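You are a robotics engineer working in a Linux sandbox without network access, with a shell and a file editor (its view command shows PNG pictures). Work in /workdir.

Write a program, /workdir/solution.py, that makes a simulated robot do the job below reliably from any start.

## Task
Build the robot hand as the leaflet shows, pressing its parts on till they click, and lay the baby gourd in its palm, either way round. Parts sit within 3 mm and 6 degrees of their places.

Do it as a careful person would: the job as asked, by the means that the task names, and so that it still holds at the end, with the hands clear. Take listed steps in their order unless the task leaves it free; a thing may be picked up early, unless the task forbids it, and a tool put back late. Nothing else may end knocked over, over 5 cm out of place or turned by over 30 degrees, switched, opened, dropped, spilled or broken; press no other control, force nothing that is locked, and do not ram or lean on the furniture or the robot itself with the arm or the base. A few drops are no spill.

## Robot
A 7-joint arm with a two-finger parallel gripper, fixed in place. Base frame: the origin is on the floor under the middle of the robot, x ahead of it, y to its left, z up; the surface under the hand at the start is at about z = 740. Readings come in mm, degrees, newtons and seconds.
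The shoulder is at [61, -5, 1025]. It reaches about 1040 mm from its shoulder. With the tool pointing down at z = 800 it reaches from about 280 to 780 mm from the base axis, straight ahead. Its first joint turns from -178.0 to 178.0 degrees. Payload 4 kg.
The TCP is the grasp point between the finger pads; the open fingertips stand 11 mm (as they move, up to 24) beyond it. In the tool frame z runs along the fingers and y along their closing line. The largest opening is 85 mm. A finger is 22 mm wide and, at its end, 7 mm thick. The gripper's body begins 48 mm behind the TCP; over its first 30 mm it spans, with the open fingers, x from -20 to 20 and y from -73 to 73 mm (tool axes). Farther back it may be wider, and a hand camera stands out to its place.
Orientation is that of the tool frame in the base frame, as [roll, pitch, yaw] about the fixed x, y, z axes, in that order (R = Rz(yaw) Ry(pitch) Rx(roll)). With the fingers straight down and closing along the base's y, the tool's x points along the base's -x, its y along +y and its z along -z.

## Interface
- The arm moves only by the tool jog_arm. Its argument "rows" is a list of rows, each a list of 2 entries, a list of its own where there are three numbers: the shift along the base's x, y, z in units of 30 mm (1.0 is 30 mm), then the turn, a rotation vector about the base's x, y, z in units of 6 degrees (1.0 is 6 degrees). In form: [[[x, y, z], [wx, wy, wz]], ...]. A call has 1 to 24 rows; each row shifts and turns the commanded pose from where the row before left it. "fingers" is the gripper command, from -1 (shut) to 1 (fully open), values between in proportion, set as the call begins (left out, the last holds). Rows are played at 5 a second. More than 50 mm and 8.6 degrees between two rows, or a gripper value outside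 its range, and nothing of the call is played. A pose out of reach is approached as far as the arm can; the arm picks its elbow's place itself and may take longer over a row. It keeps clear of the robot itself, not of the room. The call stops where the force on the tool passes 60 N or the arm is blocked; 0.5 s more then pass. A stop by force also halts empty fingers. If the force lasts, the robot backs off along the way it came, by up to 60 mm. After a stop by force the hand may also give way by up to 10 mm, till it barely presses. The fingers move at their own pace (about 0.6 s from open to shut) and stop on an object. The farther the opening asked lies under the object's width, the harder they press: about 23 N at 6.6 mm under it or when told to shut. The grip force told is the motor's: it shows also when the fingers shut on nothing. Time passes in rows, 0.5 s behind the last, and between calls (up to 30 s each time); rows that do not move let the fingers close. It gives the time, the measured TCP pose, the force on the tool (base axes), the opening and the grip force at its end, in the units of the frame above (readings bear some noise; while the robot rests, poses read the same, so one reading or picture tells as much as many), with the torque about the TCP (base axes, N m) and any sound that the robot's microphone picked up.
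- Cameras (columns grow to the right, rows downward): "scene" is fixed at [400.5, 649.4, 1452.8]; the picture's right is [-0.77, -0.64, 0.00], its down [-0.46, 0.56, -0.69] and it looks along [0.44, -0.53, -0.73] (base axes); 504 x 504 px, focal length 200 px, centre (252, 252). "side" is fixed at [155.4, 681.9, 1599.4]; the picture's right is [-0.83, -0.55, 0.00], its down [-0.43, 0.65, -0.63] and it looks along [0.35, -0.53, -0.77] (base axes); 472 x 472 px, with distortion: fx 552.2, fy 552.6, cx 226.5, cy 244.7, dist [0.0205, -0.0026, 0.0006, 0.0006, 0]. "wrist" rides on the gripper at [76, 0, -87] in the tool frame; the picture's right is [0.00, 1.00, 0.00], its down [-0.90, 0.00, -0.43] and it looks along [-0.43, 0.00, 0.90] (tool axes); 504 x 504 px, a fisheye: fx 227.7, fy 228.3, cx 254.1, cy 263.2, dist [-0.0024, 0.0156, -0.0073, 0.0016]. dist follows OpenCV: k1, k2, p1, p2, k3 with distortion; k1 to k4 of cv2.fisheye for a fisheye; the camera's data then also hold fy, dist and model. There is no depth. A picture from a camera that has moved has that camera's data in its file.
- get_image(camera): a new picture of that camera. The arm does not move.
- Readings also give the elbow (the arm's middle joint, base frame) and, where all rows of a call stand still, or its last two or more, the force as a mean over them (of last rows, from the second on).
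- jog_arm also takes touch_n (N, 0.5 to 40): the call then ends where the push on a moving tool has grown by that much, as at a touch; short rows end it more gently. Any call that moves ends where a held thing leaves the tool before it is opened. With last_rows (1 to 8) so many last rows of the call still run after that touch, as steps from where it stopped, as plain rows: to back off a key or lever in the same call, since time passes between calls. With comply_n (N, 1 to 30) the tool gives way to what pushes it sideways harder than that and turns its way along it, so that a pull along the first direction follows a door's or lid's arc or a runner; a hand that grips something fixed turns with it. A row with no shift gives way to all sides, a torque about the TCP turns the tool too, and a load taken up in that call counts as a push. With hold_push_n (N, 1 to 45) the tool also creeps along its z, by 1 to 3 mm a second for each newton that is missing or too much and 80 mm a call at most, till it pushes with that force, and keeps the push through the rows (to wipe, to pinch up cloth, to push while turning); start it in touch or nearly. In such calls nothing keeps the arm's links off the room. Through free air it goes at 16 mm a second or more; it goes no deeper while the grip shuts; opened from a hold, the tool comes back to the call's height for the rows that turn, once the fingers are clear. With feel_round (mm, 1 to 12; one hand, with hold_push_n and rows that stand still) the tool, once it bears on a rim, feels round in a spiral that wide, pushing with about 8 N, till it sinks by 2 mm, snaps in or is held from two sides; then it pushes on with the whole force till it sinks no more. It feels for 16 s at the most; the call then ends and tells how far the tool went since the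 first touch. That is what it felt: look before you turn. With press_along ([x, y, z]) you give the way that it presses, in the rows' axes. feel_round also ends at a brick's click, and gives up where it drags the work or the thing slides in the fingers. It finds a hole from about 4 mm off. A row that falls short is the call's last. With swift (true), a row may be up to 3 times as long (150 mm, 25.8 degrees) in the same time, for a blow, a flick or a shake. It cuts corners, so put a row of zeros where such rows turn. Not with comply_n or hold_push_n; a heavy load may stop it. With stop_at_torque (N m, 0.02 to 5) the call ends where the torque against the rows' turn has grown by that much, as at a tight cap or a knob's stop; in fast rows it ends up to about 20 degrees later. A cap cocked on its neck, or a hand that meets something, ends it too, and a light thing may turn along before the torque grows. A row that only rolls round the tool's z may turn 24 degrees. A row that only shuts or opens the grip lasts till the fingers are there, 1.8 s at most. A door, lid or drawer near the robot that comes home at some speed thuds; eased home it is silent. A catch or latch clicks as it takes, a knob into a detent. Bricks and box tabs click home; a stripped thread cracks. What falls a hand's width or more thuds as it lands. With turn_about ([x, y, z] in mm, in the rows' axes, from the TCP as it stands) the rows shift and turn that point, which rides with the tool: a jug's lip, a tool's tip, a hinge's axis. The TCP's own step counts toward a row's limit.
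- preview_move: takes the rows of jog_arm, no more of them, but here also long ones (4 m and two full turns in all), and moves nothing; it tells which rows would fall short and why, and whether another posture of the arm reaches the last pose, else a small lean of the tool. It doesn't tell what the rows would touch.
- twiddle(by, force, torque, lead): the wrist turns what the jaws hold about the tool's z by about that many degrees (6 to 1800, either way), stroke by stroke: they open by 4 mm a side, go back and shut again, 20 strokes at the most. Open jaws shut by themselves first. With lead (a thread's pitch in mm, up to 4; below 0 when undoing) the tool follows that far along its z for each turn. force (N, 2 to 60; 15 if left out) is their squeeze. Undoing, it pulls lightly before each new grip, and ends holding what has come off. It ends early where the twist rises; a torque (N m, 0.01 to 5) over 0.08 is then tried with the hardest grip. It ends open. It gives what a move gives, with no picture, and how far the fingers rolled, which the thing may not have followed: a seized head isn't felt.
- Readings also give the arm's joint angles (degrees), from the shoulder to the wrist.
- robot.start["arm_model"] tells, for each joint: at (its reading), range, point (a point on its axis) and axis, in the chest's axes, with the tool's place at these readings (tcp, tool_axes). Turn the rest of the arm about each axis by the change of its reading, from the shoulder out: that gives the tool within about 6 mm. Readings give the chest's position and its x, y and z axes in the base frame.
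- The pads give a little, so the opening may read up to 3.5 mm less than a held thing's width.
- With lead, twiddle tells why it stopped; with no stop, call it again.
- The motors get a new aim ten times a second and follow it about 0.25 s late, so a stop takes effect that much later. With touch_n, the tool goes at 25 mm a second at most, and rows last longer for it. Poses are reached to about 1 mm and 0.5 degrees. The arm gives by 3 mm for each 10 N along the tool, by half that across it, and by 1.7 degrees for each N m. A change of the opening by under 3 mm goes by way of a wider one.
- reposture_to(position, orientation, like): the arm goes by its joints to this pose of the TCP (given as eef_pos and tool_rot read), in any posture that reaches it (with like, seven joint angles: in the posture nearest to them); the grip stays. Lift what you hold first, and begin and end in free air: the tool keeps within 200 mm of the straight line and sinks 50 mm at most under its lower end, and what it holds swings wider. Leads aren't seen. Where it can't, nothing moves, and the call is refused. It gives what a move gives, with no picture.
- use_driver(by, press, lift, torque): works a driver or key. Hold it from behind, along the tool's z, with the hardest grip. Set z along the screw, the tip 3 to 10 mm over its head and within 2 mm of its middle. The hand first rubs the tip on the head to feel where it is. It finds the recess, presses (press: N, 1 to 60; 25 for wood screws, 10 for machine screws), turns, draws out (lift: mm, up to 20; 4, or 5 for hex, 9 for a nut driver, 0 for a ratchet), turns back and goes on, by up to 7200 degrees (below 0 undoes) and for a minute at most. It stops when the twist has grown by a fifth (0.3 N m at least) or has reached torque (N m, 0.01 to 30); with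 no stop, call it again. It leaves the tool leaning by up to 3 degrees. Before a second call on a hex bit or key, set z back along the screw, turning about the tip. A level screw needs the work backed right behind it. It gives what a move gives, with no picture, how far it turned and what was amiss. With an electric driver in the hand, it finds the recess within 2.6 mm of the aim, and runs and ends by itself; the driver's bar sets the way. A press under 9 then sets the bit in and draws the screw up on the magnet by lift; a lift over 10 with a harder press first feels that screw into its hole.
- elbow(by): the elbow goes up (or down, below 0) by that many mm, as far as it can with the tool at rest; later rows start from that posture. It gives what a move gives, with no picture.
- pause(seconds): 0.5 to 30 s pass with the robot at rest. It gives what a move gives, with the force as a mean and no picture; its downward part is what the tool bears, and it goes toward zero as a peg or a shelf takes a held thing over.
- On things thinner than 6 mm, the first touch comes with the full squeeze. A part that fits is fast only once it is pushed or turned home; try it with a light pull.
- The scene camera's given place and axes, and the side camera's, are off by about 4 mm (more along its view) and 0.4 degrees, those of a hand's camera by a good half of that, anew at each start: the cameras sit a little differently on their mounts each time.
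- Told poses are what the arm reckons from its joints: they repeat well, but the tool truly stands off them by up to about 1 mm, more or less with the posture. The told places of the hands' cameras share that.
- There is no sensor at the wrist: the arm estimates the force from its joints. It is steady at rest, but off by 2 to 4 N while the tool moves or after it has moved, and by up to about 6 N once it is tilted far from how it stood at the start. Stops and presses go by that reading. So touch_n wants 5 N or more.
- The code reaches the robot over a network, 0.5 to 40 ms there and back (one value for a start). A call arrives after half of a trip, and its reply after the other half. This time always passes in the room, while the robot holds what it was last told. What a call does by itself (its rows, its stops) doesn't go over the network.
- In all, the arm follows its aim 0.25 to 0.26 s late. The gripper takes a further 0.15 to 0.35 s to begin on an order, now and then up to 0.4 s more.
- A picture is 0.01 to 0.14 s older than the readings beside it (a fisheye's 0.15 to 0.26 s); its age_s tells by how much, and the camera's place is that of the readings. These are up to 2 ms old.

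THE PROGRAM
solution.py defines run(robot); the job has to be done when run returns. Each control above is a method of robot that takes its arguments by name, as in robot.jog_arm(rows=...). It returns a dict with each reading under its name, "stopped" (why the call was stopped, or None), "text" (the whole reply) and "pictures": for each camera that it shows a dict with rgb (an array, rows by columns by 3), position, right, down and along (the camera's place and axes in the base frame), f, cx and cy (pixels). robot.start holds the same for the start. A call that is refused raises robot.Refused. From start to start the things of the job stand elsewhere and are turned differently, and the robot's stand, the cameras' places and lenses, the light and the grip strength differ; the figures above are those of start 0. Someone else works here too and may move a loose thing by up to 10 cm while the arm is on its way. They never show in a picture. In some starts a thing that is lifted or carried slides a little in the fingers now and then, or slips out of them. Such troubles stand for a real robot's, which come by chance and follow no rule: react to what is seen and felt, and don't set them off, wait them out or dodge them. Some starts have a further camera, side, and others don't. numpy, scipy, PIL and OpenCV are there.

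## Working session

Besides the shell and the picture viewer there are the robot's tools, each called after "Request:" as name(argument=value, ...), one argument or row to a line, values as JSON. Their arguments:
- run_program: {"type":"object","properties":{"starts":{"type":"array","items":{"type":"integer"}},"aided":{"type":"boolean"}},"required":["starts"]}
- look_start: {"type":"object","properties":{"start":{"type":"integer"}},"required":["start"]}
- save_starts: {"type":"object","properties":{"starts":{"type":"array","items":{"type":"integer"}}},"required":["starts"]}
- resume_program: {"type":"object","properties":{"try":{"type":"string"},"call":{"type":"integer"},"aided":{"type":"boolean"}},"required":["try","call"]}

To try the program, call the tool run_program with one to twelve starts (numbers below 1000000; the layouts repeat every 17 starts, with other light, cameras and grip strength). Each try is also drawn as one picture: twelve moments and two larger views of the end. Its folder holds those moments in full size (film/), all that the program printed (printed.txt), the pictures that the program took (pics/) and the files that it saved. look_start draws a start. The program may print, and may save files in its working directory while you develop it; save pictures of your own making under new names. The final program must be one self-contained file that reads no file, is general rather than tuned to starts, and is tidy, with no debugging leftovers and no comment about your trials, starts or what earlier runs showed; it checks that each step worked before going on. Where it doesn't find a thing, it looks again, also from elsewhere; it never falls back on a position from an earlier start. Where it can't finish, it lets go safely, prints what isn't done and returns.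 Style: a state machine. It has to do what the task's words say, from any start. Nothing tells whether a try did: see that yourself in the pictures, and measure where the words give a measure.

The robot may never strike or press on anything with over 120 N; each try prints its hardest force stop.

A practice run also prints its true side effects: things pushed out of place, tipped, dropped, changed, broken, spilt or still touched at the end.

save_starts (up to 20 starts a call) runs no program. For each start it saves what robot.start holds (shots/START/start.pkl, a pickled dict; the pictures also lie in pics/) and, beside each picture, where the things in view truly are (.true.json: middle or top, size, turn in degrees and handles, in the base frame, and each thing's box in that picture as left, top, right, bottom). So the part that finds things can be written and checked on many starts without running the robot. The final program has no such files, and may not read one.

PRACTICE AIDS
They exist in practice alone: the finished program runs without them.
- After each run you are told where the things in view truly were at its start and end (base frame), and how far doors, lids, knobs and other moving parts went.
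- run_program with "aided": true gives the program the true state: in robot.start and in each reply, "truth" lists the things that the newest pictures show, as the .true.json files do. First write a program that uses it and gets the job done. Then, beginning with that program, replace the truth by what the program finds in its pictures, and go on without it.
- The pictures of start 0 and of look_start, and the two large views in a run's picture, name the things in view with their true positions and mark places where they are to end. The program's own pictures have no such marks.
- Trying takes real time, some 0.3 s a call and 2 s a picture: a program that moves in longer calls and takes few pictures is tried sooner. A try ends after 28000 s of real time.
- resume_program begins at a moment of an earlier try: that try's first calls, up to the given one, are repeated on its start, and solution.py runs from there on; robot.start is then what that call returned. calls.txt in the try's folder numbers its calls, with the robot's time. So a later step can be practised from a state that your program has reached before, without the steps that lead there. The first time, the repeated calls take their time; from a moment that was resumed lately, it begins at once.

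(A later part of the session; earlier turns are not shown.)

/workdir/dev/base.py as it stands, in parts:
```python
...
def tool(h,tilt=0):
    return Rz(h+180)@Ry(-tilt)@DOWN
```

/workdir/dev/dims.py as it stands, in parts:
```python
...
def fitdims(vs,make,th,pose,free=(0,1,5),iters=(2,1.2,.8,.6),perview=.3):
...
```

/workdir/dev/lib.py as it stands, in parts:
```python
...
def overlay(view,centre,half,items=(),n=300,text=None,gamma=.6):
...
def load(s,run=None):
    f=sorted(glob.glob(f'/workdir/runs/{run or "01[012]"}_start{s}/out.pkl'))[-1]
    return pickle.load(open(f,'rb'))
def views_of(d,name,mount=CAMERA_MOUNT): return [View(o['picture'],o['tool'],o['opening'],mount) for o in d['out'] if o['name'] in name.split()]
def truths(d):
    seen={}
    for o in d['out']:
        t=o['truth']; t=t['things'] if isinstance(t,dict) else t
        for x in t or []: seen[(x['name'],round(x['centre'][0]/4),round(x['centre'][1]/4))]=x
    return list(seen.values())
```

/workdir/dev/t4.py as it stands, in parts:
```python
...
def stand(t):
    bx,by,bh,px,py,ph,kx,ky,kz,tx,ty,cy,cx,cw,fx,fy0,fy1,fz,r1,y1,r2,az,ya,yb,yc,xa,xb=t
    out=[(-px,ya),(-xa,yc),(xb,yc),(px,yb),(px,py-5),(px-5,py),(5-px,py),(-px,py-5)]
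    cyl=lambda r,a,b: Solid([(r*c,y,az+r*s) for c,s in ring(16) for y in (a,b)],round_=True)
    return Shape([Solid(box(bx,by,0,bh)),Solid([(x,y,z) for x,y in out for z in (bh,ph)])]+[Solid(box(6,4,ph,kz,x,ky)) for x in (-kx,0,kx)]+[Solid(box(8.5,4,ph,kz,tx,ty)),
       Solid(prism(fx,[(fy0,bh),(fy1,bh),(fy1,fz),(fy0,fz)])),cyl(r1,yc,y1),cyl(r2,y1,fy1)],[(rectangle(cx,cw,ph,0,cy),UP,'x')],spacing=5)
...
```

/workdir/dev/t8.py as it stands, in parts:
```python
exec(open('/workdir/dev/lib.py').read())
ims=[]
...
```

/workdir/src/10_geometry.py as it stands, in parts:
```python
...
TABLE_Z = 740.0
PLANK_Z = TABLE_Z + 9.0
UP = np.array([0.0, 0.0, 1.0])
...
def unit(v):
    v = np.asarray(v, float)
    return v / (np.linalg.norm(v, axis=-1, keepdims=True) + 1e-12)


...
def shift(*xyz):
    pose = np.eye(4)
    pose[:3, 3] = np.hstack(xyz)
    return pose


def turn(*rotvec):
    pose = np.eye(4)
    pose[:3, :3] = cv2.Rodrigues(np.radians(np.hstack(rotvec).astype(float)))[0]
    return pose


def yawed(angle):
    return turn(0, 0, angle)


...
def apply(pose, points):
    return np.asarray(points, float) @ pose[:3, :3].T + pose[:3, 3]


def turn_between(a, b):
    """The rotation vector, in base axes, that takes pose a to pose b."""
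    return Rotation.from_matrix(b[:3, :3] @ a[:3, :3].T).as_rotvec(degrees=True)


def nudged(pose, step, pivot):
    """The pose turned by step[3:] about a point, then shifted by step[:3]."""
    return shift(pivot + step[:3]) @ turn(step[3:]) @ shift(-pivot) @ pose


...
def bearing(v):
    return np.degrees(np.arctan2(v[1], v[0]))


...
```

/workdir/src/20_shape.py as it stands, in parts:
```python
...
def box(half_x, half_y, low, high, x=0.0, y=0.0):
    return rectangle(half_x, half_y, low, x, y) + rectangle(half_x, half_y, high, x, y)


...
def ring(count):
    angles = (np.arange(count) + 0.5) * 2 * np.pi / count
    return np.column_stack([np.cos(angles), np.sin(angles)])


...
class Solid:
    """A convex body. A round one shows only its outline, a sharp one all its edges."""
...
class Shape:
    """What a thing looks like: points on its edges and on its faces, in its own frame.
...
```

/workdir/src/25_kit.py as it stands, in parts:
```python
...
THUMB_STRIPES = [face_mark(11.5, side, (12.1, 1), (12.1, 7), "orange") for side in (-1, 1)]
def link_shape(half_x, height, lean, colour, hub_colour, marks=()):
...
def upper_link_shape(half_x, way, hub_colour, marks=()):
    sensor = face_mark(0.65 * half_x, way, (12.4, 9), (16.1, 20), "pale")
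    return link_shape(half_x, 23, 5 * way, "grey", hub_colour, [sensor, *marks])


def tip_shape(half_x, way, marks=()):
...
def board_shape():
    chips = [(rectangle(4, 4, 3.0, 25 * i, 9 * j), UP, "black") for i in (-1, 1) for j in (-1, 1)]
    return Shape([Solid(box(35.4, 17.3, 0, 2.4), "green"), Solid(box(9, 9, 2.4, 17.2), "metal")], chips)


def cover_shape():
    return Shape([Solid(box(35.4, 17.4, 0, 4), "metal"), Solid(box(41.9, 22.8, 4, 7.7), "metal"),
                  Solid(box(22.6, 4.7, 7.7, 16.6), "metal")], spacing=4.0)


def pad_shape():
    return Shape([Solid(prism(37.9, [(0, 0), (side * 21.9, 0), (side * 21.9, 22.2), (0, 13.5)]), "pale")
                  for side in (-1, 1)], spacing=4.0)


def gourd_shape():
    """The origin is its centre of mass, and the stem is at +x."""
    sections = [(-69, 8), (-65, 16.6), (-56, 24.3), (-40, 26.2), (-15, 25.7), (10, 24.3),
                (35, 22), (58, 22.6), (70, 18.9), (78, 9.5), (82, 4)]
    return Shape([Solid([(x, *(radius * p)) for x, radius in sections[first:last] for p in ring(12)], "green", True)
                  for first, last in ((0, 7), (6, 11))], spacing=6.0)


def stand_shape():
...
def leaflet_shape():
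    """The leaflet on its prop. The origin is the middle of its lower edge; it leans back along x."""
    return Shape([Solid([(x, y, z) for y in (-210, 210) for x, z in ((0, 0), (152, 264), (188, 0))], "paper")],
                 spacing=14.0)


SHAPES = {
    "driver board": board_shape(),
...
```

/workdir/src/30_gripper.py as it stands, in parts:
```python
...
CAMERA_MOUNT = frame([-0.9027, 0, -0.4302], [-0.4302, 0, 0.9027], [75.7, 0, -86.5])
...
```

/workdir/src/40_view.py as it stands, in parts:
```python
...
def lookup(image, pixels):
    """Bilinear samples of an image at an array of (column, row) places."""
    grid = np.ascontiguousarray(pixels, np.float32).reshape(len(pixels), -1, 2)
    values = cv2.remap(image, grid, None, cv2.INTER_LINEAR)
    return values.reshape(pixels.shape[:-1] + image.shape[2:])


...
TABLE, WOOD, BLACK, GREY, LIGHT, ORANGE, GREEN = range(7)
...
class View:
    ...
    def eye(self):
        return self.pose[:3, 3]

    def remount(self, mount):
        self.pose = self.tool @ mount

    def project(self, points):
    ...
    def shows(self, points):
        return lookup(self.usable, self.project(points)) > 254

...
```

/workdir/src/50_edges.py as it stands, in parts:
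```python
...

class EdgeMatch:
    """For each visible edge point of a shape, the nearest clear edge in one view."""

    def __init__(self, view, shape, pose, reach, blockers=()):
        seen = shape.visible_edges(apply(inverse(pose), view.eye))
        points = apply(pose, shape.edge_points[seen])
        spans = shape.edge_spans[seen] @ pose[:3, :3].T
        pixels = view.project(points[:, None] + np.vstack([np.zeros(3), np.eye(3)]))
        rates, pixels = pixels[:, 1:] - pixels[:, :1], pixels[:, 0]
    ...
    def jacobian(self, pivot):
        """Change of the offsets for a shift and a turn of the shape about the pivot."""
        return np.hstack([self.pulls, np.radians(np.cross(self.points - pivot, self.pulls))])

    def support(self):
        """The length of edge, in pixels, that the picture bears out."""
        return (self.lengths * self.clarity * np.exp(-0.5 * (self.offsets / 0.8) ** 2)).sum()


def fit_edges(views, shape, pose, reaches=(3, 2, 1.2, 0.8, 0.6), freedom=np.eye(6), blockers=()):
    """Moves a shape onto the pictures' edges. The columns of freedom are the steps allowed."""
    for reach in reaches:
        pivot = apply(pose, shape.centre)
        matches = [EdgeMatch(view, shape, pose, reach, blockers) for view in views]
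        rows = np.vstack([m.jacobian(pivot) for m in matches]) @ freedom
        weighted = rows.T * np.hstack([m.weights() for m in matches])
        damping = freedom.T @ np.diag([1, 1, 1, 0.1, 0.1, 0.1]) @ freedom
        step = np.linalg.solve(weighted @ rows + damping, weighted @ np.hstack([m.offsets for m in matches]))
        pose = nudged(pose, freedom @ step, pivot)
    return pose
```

View /workdir/v/a.png

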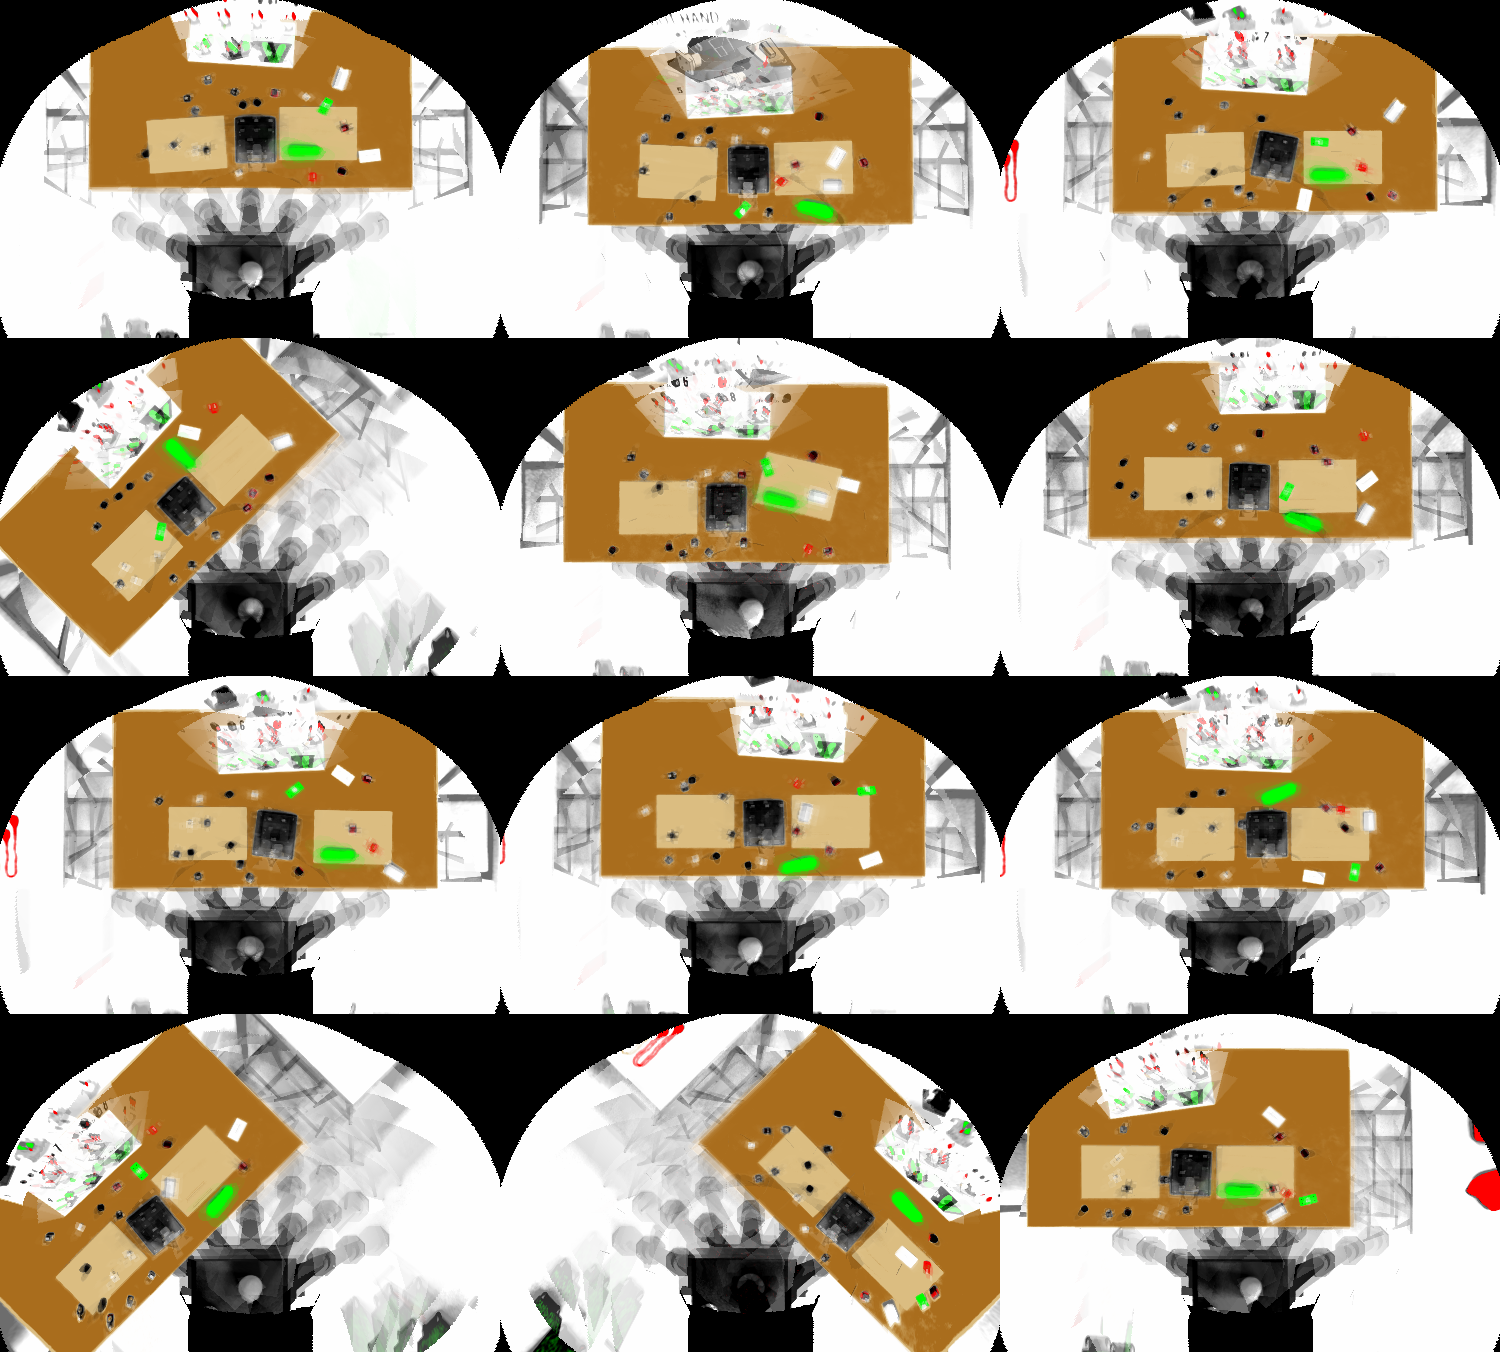

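```bash
cd /workdir && python3 - <<'E'
p='src/25_kit.py'; s=open(p).read()
a=s.index('SHAPES = {')
s=s[:a]+'''class Kind:
    """A sort of part. Slant is the lean of a finger part's front and back; the others have none."""

    def __init__(self, name, shape, slant=None, reversible=False, clicks=True):
        self.name, self.shape, self.slant = name, shape, slant
        self.reversible, self.clicks = reversible, clicks
        self.rests = [np.eye(4)]
        if slant is not None:
            self.rests += [turn(0, 90, 0), turn(0, -90, 0), turn(slant + 90, 0, 0), turn(slant - 90, 0, 0)]


BOARD = Kind("driver board", board_shape(), reversible=True)
COVER = Kind("palm cover", cover_shape(), reversible=True)
PAD = Kind("palm pad", pad_shape(), reversible=True, clicks=False)
FINGER = [
    Kind("finger motor", link_shape(11.6, 24, 0, "black", "metal"), slant=0, reversible=True),
    Kind("finger lower link", link_shape(11.6, 25, 4, "metal", "black"), slant=11),
    Kind("finger upper link", upper_link_shape(11.6, -1, "metal"), slant=-15),
    Kind("finger tip", tip_shape(11.9, -1), slant=-12),
]
THUMB = [
    Kind("thumb motor", link_shape(14.7, 24, 0, "black", "orange", THUMB_STRIPES), slant=0, reversible=True),
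    Kind("thumb lower link", link_shape(14.7, 25, -4, "orange", "black"), slant=-11),
    Kind("thumb upper link", upper_link_shape(14.7, 1, "orange", THUMB_STRIPES), slant=15),
    Kind("thumb tip", tip_shape(15.0, 1, THUMB_STRIPES), slant=12),
]
GOURD = Kind("baby gourd", gourd_shape(), clicks=False)
KINDS = [BOARD, COVER, PAD, *FINGER, *THUMB, GOURD]
STAND, LEAFLET = Kind("stand", stand_shape()), Kind("leaflet", leaflet_shape())


class Thing:
    """Something at a pose. Merits tell how well each kind explained the pictures of it."""

    def __init__(self, kind, pose, merits=None):
        self.kind, self.pose, self.merits = kind, pose, merits or {}

    @property
    def centre(self):
        return apply(self.pose, self.kind.shape.centre)

    @property
    def corners(self):
        return apply(self.pose, self.kind.shape.corners)


'''
open(p,'w').write(s)
E
cat > src/55_room.py <<'E'
# ---------------------------------------------------------------------------
# What is known of the table and the things on it
# ---------------------------------------------------------------------------

class Grid:
    """A level square of points round a centre."""

    def __init__(self, centre, half, cell):
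        self.cell, self.size = cell, 2 * int(half / cell) + 1
        self.corner = np.asarray(centre[:2], float) - cell * (self.size // 2)

    def points(self, z):
        columns, rows = np.meshgrid(np.arange(self.size), np.arange(self.size))
        return np.dstack([self.place(np.dstack([columns, rows])), np.full(rows.shape, z)])

    def place(self, cells):
        return self.corner + self.cell * np.asarray(cells)

    def cells(self, points):
        return np.rint((points[..., :2] - self.corner) / self.cell).astype(np.int32)

    def disc(self, diameter):
        return cv2.getStructuringElement(cv2.MORPH_ELLIPSE, (2 * int(diameter / self.cell / 2) + 1,) * 2)

    def footprint(self, points, margin=0.0):
        mask = np.zeros((self.size, self.size), np.uint8)
        cv2.fillConvexPoly(mask, cv2.convexHull(self.cells(points)), 1)
        return cv2.dilate(mask, self.disc(2 * margin)) > 0

    def regions(self, mask, width):
        """The places of each connected part of a mask that is so wide or wider, largest first."""
        labels, count = ndimage.label(cv2.morphologyEx(mask.astype(np.uint8), cv2.MORPH_OPEN, self.disc(width)))
        found = [self.place(np.argwhere(labels == label)[:, ::-1]) for label in range(1, count + 1)]
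        return sorted(found, key=len, reverse=True)


class Outline:
    """A convex area of the table."""

    def __init__(self, places):
        hull = ConvexHull(places)
        self.corners, self.lines = places[hull.vertices], hull.equations

    def outside(self, points):
        return (points[..., :2] @ self.lines[:, :2].T + self.lines[:, 2]).max(-1)


def blended_classes(views, points):
    """The colour classes at the points over all views, the nearer ones counting more."""
    total = sum(view.classes(points) * (300 / np.linalg.norm(points - view.eye, axis=-1, keepdims=True)) ** 2
                for view in views)
    return total / (total.sum(-1, keepdims=True) + 1e-6)


class Room:
    def __init__(self):
        self.table, self.planks = None, []
        self.stand, self.leaflet = None, None
        self.loose, self.mounted = [], []

    @property
    def things(self):
        return [thing for thing in (self.stand, self.leaflet) if thing] + self.mounted + self.loose

    def ground(self, points):
        heights = np.full(points.shape[:-1], TABLE_Z)
        for plank in self.planks:
            heights[plank.outside(points) < 0] = PLANK_Z
        return heights

    def lowered(self, shape, pose):
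        """The pose moved up or down till the shape touches the table or a plank."""
        points = apply(pose, shape.edge_points)
        return shift(0, 0, (self.ground(points) - points[:, 2]).max()) @ pose

    def downhill(self, place, distance):
        """The way off a plank, if the place is within the distance of its edge."""
        for plank in self.planks:
            heights = plank.lines[:, :2] @ place[:2] + plank.lines[:, 2]
            if abs(heights.max()) < distance:
                return np.append(plank.lines[heights.argmax(), :2], 0)
        return None


E
cat > src/60_recognise.py <<'E'
# ---------------------------------------------------------------------------
# Telling what lies at a spot, and how
# ---------------------------------------------------------------------------

# How much each colour class in a picture speaks for a surface. Metal that faces sideways mirrors the table.
LIKENESS = {
    #          table  wood black  grey light orange green
    "black":  (-1.0, -1.0, 1.0, 0.5, -0.3, -0.3, -0.3),
    "grey":   (-1.0, -1.0, 0.5, 1.0, 0.4, -0.3, -0.5),
    "pale":   (-1.0, -0.5, -0.3, 0.8, 1.0, -0.5, -0.5),
    "metal":  (-1.0, -0.8, -0.3, 0.3, 1.0, -0.3, -0.3),
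    "mirror": (0.0, 0.0, -0.3, 0.3, 0.7, -0.3, 0.0),
    "orange": (-1.0, -1.0, -0.5, -0.5, -0.5, 1.2, -0.5),
    "green":  (-1.0, -1.0, -0.3, -0.3, -0.3, -0.5, 1.0),
    "paper":  (-2.0, -1.0, 1.0, 1.0, 1.0, 1.0, 1.0),
}
SURFACES = list(LIKENESS)


@lru_cache(maxsize=None)
def skin_of(shape, stride):
    """Every so many points of a shape's faces, with their areas and the numbers of their surfaces."""
    surfaces = np.array([SURFACES.index(colour) for colour in shape.skin_colours[::stride]])
    return np.float32(shape.skin[::stride]), np.float32(shape.skin_areas[::stride] * stride), surfaces


class Spot:
    """What some views show round a place, each cast on a level plane, with known things left blank."""

    def __init__(self, views, centre, half, cell, room, known):
        self.views, self.level, self.grid = views, centre[2], Grid(centre, half, cell)
        points = self.grid.points(self.level)
        table = np.insert(room.table.corners, 2, TABLE_Z, axis=1)
        near = [thing for thing in known if np.linalg.norm(thing.centre - centre) < 2 * (half + thing.kind.shape.radius)]
        self.evidence = []
        for view in views:
            telling = self.grid.footprint(self._cast(table, view.eye))
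            for thing in near:
                telling &= ~self.grid.footprint(self._cast(thing.corners, view.eye), 1.5)
            classes = view.classes(points) * telling[..., None]
            self.evidence.append(np.float32(np.array(list(LIKENESS.values())) @ classes.reshape(-1, 7).T).ravel())

    def _cast(self, points, eye):
        return eye + (points - eye) * (eye[2] - self.level) / np.maximum(eye[2] - points[..., 2:], 20)

    def scores(self, shape, poses, steps=((0, 0),), stride=1):
        """The area that bears out the shape less that against it, for each pose and shift in cells."""
        skin, areas, surfaces = skin_of(shape, stride)
        poses = np.float32(poses)
        points = skin @ poses[:, :3, :3].transpose(0, 2, 1) + poses[:, None, :3, 3]
        areas = areas @ poses[:, :3, :3].transpose(0, 2, 1)
        mirrors = (surfaces == SURFACES.index("metal")) & (unit(areas)[..., 2] < 0.6)
        layers = np.where(mirrors, SURFACES.index("mirror"), surfaces) * self.grid.size ** 2
        offsets = np.array(steps) @ (1, self.grid.size)
        total = np.zeros((len(poses), len(offsets)))
        for view, evidence in zip(self.views, self.evidence):
            sight = np.float32(view.eye) - points
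            facing = np.einsum("pni,pni->pn", sight, areas)
            pose_ids, point_ids = np.nonzero(facing > 0)
            drop = np.maximum(sight[pose_ids, point_ids, 2], 20)
            weights = facing[pose_ids, point_ids] * (view.eye[2] - self.level) ** 2 / drop ** 3
            cells = self.grid.cells(self._cast(points[pose_ids, point_ids], view.eye))
            weights *= ((cells >= 0) & (cells < self.grid.size)).all(1)
            index = layers[pose_ids, point_ids] + cells @ (1, self.grid.size)
            for k, offset in enumerate(offsets):
                total[:, k] += np.bincount(pose_ids, weights * evidence.take(index + offset, mode="clip"), len(poses))
        return total / len(self.views)

    def best_poses(self, shape, poses, count, pitch=3, span=2):
        """The likeliest few of the poses, each shifted to where it fits best, with their scores."""
        steps = pitch * np.array(list(itertools.product(range(-span, span + 1), repeat=2)))
        scores = self.scores(shape, poses, steps, stride=3)
        best = []
        for i in np.argsort(-scores.max(1)):
            if all(np.sum(poses[i][:3, :3] * pose[:3, :3]) < 2.6 for _, pose in best):
                best.append((scores[i].max(), shift(self.grid.cell * steps[scores[i].argmax()], 0) @ poses[i]))
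            if len(best) == count:
                break
        return best


def resting_poses(kind, place, room):
    """Ways in which a part may lie at a place: on any of its faces, or leaning on a plank's edge."""
    downhill = room.downhill(place, kind.shape.radius)
    leans = [np.eye(4)]
    if downhill is not None:
        leans += [turn(np.cross(UP, downhill) * rise / kind.shape.radius) for rise in (280, 560)]
    return [room.lowered(kind.shape, shift(place[:2], 0) @ lean @ yawed(yaw) @ rest @ shift(-kind.shape.centre))
            for lean in leans for rest in kind.rests for yaw in range(0, 180 if kind.reversible else 360, 15)]


def edge_support(views, shape, pose):
    """The length of the shape's edges that the views bear out and its whole length, in mm a view."""
    matches = [EdgeMatch(view, shape, pose, 0.8) for view in views]
    scales = [np.linalg.norm(pose[:3, 3] - view.eye) / view.focal[0] for view in views]
    return np.mean([(m.support() * scale, m.lengths.sum() * scale) for m, scale in zip(matches, scales)], 0)


def merit(spot, shape, pose):
    borne, whole = edge_support(spot.views, shape, pose)
    return spot.scores(shape, [pose])[0, 0] + 3.0 * (borne - 0.3 * whole)


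def recognise(spot, seeds, room):
    """The thing that best explains a spot. The seeds give a place for each kind to be tried."""
    guesses = [(score, kind, pose) for kind, place in seeds.items()
               for score, pose in spot.best_poses(kind.shape, resting_poses(kind, place, room), 8)]
    guesses.sort(key=lambda guess: -guess[0])
    fits = []
    for _, kind, pose in guesses[:16]:
        pose = fit_edges(spot.views, kind.shape, pose, (3, 2, 1.5), FLAT_STEPS)
        pose = fit_edges(spot.views, kind.shape, pose, (1.5, 1.2, 1, 0.8))
        hovering = abs(room.lowered(kind.shape, pose)[2, 3] - pose[2, 3])
        fits.append((merit(spot, kind.shape, pose) - 20 * max(0, hovering - 2), kind, pose))
    fits.sort(key=lambda fit: fit[0])
    thing = Thing(*fits[-1][1:], {kind: value for value, kind, _ in fits})
    thing.fits = fits
    return thing


def views_of_place(views, place, count=5):
    """The nearest views that show all round a place."""
    rim = place + np.insert(22 * ring(8), 2, 0, axis=1)
    return sorted((view for view in views if view.shows(rim).all()),
                  key=lambda view: np.linalg.norm(view.eye - place))[:count]


def find_parts(views, grid, room):
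    """The things that the views show on the table within a grid, besides those that the room knows."""
    filled = np.max([blended_classes(views, grid.points(z))[..., BLACK:].sum(-1)
                     for z in TABLE_Z + np.array([8, 16, 25, 34])], 0) > 0.85
    filled &= room.table.outside(grid.points(0)) < -6
    for thing in room.things:
        filled &= ~grid.footprint(thing.corners, 4)
    found = []
    while (regions := grid.regions(filled, 12)) and len(found) < 40:
        region = regions[0]
        area = len(region) * grid.cell ** 2
        seeds = {kind: densest(region, kind.shape.radius) for kind in KINDS
                 if kind.slant is not None or area > 0.6 * kind.shape.radius ** 2}
        centre = np.append(np.mean(list(seeds.values()), 0), TABLE_Z + 20)
        near = views_of_place(views, centre)
        filled &= ~grid.footprint(seeds[FINGER[0]][None], 14)
        if len(near) < 2:
            continue
        half = max(np.linalg.norm(place - centre[:2]) + kind.shape.radius for kind, place in seeds.items()) + 25
        thing = recognise(Spot(near, centre, half, 1.0, room, room.things + found), seeds, room)
        thing.views = near
        if thing.merits[thing.kind] > 200:
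            found.append(thing)
            filled &= ~grid.footprint(thing.corners, 8)
    return found


def densest(places, radius):
    """The middle of the thickest cluster, of about that radius, among the places."""
    some = places[::len(places) // 150 + 1]
    near = np.linalg.norm(some[:, None] - places, axis=2) < radius
    return places[near[near.sum(1).argmax()]].mean(0)


def map_table(views, room):
    """Finds the table, its planks, the leaflet and the stand in views from high up."""
    grid = Grid((450, 0), 1150, 4.0)
    classes = blended_classes(views, grid.points(PLANK_Z - 3))
    tables = grid.regions(classes[..., TABLE] + classes[..., WOOD] > 0.6, 20)
    if not tables:
        return
    room.table = Outline(tables[0])
    inside = room.table.outside(grid.points(0)) < -8
    room.planks = [Outline(cv2.boxPoints(cv2.minAreaRect(np.float32(places))))
                   for places in grid.regions(inside & (classes[..., WOOD] > 0.5), 16) if len(places) > 1000]
    dark = classes[..., BLACK] + classes[..., GREY]
    smooth = lambda share: cv2.blur(share * inside, (15, 15))
    for places in grid.regions(smooth(classes[..., LIGHT]) > 0.4, 80)[:1]:
        room.leaflet = find_leaflet(views, places, room)
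    for places in grid.regions(smooth(dark * ~grid.footprint(room.leaflet.corners)) > 0.7, 60)[:1]:
        room.stand = find_stand(views, places.mean(0), room)


def find_leaflet(views, places, room):
    shape, centre = LEAFLET.shape, np.append(places.mean(0), TABLE_Z)
    spot = Spot(views, centre, 600, 4.0, room, [])
    poses = [shift(centre) @ yawed(bearing(centre) + yaw) @ shift(-120, 0, 0) for yaw in range(-60, 61, 3)]
    pose = spot.best_poses(shape, poses, 1, pitch=4, span=9)[0][1]
    pose = spot.best_poses(shape, [pose @ yawed(yaw) for yaw in range(-6, 7)], 1, pitch=1, span=6)[0][1]
    return Thing(LEAFLET, fit_edges(views, shape, pose, (12, 8, 5, 3), FLAT_STEPS))


def find_stand(views, place, room):
    shape = STAND.shape
    spot = Spot(views, np.append(place, TABLE_Z + 30), 200, 2.0, room, [])
    guesses = spot.best_poses(shape, [shift(place, TABLE_Z) @ yawed(yaw) for yaw in range(0, 360, 6)], 4, 2, 7)
    poses = [fit_edges(views, shape, pose, (8, 6, 4, 3, 2), FLAT_STEPS) for _, pose in guesses]
    print([round(edge_support(views, shape, pose)[0]) for pose in poses])
    return Thing(STAND, max(poses, key=lambda pose: edge_support(views, shape, pose)[0]))


def calibrate(views, pose):
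    """The wrist camera's mount and the stand's pose that together fit views of it from all round."""
    mount, drift = CAMERA_MOUNT, np.zeros(9)
    stiffness = np.array([0.1, 0.1, 0.1, 3, 3, 3, 300, 300, 300])
    for reach in (4, 3, 2, 1.5, 1, 0.8, 0.8):
        pivot = pose[:3, 3]
        normal, pull = np.diag(stiffness), -stiffness * drift
        for view in views:
            view.remount(mount)
            match = EdgeMatch(view, STAND.shape, pose, reach)
            to_base = np.kron(np.eye(2), view.tool[:3, :3])
            rows = np.hstack([match.jacobian(pivot) @ FLAT_STEPS, -match.jacobian(view.eye) @ to_base])
            normal = normal + rows.T * match.weights() @ rows
            pull = pull + rows.T * match.weights() @ match.offsets
        step = np.linalg.solve(normal, pull)
        drift[3:] += step[3:]
        pose, mount = nudged(pose, FLAT_STEPS @ step[:3], pivot), nudged(mount, step[3:], mount[:3, 3])
    return mount, pose


E
python3 - <<'E'
p='/workdir/src/50_edges.py'; s=open(p).read()
s=s.replace('class EdgeMatch:','ALL_STEPS = np.eye(6)\nFLAT_STEPS = ALL_STEPS[:, [0, 1, 5]]\n\n\nclass EdgeMatch:').replace('freedom=np.eye(6)','freedom=ALL_STEPS')
open(p,'w').write(s)
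E
cat > dev/t9.py <<'E'
exec(open('/workdir/dev/lib.py').read())
ims=[]
for s in (1,3,4,5,6,7,8,9,10,11,12,13,16):
    d=load(s); t0=time.time(); room=Room(); vs=views_of(d,'over'); map_table(vs,room)
    sv=views_of(d,'stand'); M,T=calibrate(sv,room.stand.pose); t=truths(d)[0]
    b,w=edge_support(sv,STAND.shape,T)
    print(s,room.stand.pose[:2,3],T[:2,3]-t['centre'][:2],round(bearing(T[:3,0])-t['yaw'],1),'mount',M[:3,3]-CAMERA_MOUNT[:3,3],turn_between(CAMERA_MOUNT,M),round(b/w,2),[np.linalg.norm(np.diff(p.corners,axis=0),axis=1)[:2].round() for p in room.planks],round(time.time()-t0,1))
    v=min(vs,key=lambda v:np.linalg.norm(v.eye-room.leaflet.centre))
    ims.append(overlay(v,(room.leaflet.centre+room.stand.centre)/2,330,[(LEAFLET.shape,room.leaflet.pose),(STAND.shape,room.stand.pose)],n=380))
cv2.imwrite('v/a.png',grid(ims[:12],4))
E
python3 dev/t9.py
```

```text
[1247, 624, 541, 419]
1 [591.72 -19.2 ] [-0.37 -0.2 ] -0.1 mount [ 1.15 -0.73 -0.51] [ 0.04 -0.03  0.  ] 0.7 [array([316., 213.], dtype=float32), array([212., 320.], dtype=float32)] 0.8
[885, 421, 333, 341]
3 [471.33   8.69] [0.19 0.36] -0.2 mount [-2.18  0.94 -0.61] [-0.07  0.12 -0.01] 0.7 [array([219., 319.], dtype=float32), array([323., 233.], dtype=float32)] 0.7
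[1019, 564, 411, 485]
4 [526.64 -95.83] [-0.48 -0.02] -0.4 mount [-1.96  2.23 -1.82] [-0.21 -0.09 -0.01] 0.68 [array([318., 225.], dtype=float32), array([212., 316.], dtype=float32)] 0.7
[856, 419, 364, 284]
5 [479.93 256.87] [0.03 0.49] -0.4 mount [ 0.82  1.37 -3.18] [ 0.16  0.08 -0.01] 0.71 [array([317., 215.], dtype=float32), array([317., 215.], dtype=float32)] 0.8
[835, 538, 335, 394]
6 [469.74  95.35] [0.07 0.04] 0.2 mount [-1.8  -2.06  2.88] [ 0.32 -0.06  0.01] 0.73 [array([216., 316.], dtype=float32), array([314., 218.], dtype=float32)] 0.6
[1223, 680, 460, 443]
7 [556.04   4.66] [0.08 0.72] -0.0 mount [-0.5   0.07 -3.67] [0.1  0.13 0.01] 0.73 [array([208., 308.], dtype=float32), array([212., 315.], dtype=float32)] 0.6
[975, 563, 383, 341]
8 [516.19 -96.91] [-0.08 -0.37] 0.2 mount [-1.2   0.27 -0.76] [ 0.03 -0.28 -0.  ] 0.69 [array([221., 323.], dtype=float32), array([216., 314.], dtype=float32)] 0.7
[1366, 759, 527, 400]
9 [664.51 -41.87] [0.97 1.01] 0.4 mount [1.1  0.89 0.11] [-0.3  -0.02 -0.  ] 0.62 [array([218., 319.], dtype=float32), array([216., 312.], dtype=float32)] 0.6
[963, 586, 469, 323]
10 [562.54 -52.34] [-0.09  0.63] -0.6 mount [-1.02 -1.2   1.19] [-0.17 -0.07 -0.  ] 0.67 [array([216., 316.], dtype=float32), array([318., 214.], dtype=float32)] 0.7
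[985, 435, 406, 447]
11 [519.08 -65.22] [-0.14  0.2 ] -0.2 mount [ 2.19  0.38 -1.25] [ 0.03 -0.18 -0.  ] 0.7 [array([212., 312.], dtype=float32), array([212., 316.], dtype=float32)] 0.7
[645, 307, 335, 216]
12 [305.76 381.52] [0.43 0.81] 0.1 mount [ 0.67 -0.67  1.98] [-0.18 -0.12  0.  ] 0.74 [array([320., 215.], dtype=float32), array([316., 215.], dtype=float32)] 0.7
[697, 307, 305, 206]
13 [ 321.12 -380.75] [-0.22  0.08] -0.1 mount [-0.72 -2.79 -5.96] [0.13 0.09 0.01] 0.73 [array([212., 314.], dtype=float32), array([240., 327.], dtype=float32)] 0.7
[811, 551, 376, 363]
16 [514.37 237.99] [-0.4   0.23] 0.6 mount [-1.2  -1.56  3.6 ] [-0.16  0.07 -0.01] 0.72 [array([208., 312.], dtype=float32), array([232., 320.], dtype=float32)] 0.7
```

View /workdir/v/a.png

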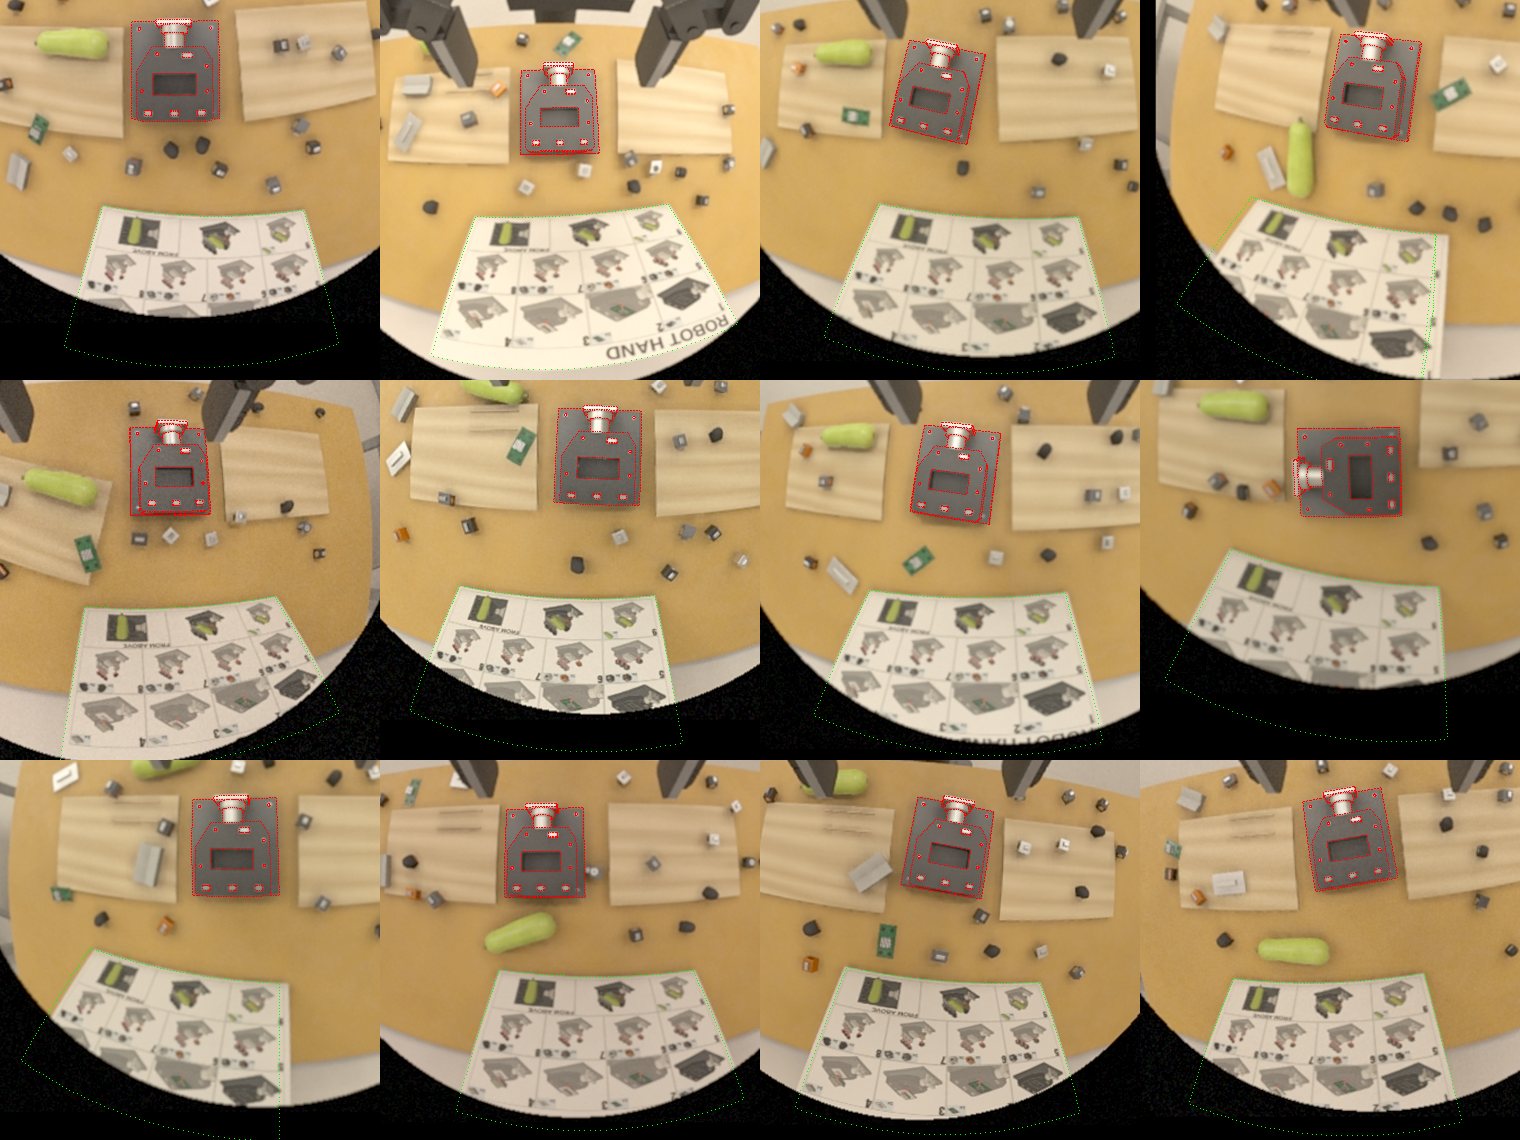

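```bash
cd /workdir && sed -i 's/"paper":  (-2.0, -1.0,/"paper":  (-9.0, -3.0,/; /print(\[round(edge_support/d' src/60_recognise.py && cat > dev/t10.py <<'E'
exec(open('/workdir/dev/dims.py').read())
ims=[]
for s in (5,10,12,13):
    d=load(s); t0=time.time(); room=Room(); vs=views_of(d,'over'); map_table(vs,room)
    M,T=calibrate(views_of(d,'stand'),room.stand.pose); sv=views_of(d,'survey',M)
    v=min(vs,key=lambda v:np.linalg.norm(v.eye-room.leaflet.centre))
    ims.append(overlay(v,room.leaflet.centre,300,[(LEAFLET.shape,room.leaflet.pose)],n=350))
    for p in room.planks:
        c=p.corners.mean(0); e=np.diff(p.corners,axis=0)[:2]; e=e[np.linalg.norm(e,axis=1).argmax()]
        nv=views_of_place(sv,np.r_[c,749],6)
        th,P,_=fitdims(nv,lambda t:Shape([Solid(box(t[0],t[1],8.9,9))],spacing=10),[157,106],shift(c,740)@yawed(bearing(e)),(0,1,5),(8,6,4,2,1.5))
        X,Y=np.meshgrid(np.arange(-175,175),np.arange(-175,175)); G=apply(P,np.dstack([X,Y,X*0+9]))
        ims.append(lookup(nv[0].rgb[...,::-1].copy(),nv[0].project(G)))
cv2.imwrite('v/a.png',grid(ims[0::3]+ims[1::3]+ims[2::3],4))
E
python3 dev/t10.py
```

```text
  th [154.88 104.88] pose [664.69  70.8  740.  ] -45.0 tilt 0.0 supp 0.81 d 0.29
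  th [154.78 104.75] pose [282.82 452.71 740.  ] -44.9 tilt 0.0 supp 0.82 d 0.18
  th [154.21 104.93] pose [568.86 219.66 740.  ] 89.7 tilt 0.0 supp 0.76 d 0.4
  th [154.69 104.63] pose [ 569.46 -319.61  740.  ] -90.1 tilt 0.0 supp 0.72 d 0.5
  th [154.83 104.72] pose [141.19 594.64 740.  ] -45.0 tilt 0.0 supp 0.83 d 0.06
  th [154.72 104.56] pose [524.03 215.32 740.  ] -45.0 tilt 0.0 supp 0.87 d 0.2
  th [154.6  104.57] pose [ 522.24 -211.63  740.  ] 45.0 tilt 0.0 supp 0.84 d 0.32
  th [154.49 104.58] pose [ 152.73 -586.62  740.  ] 45.2 tilt 0.0 supp 0.84 d 0.07
```

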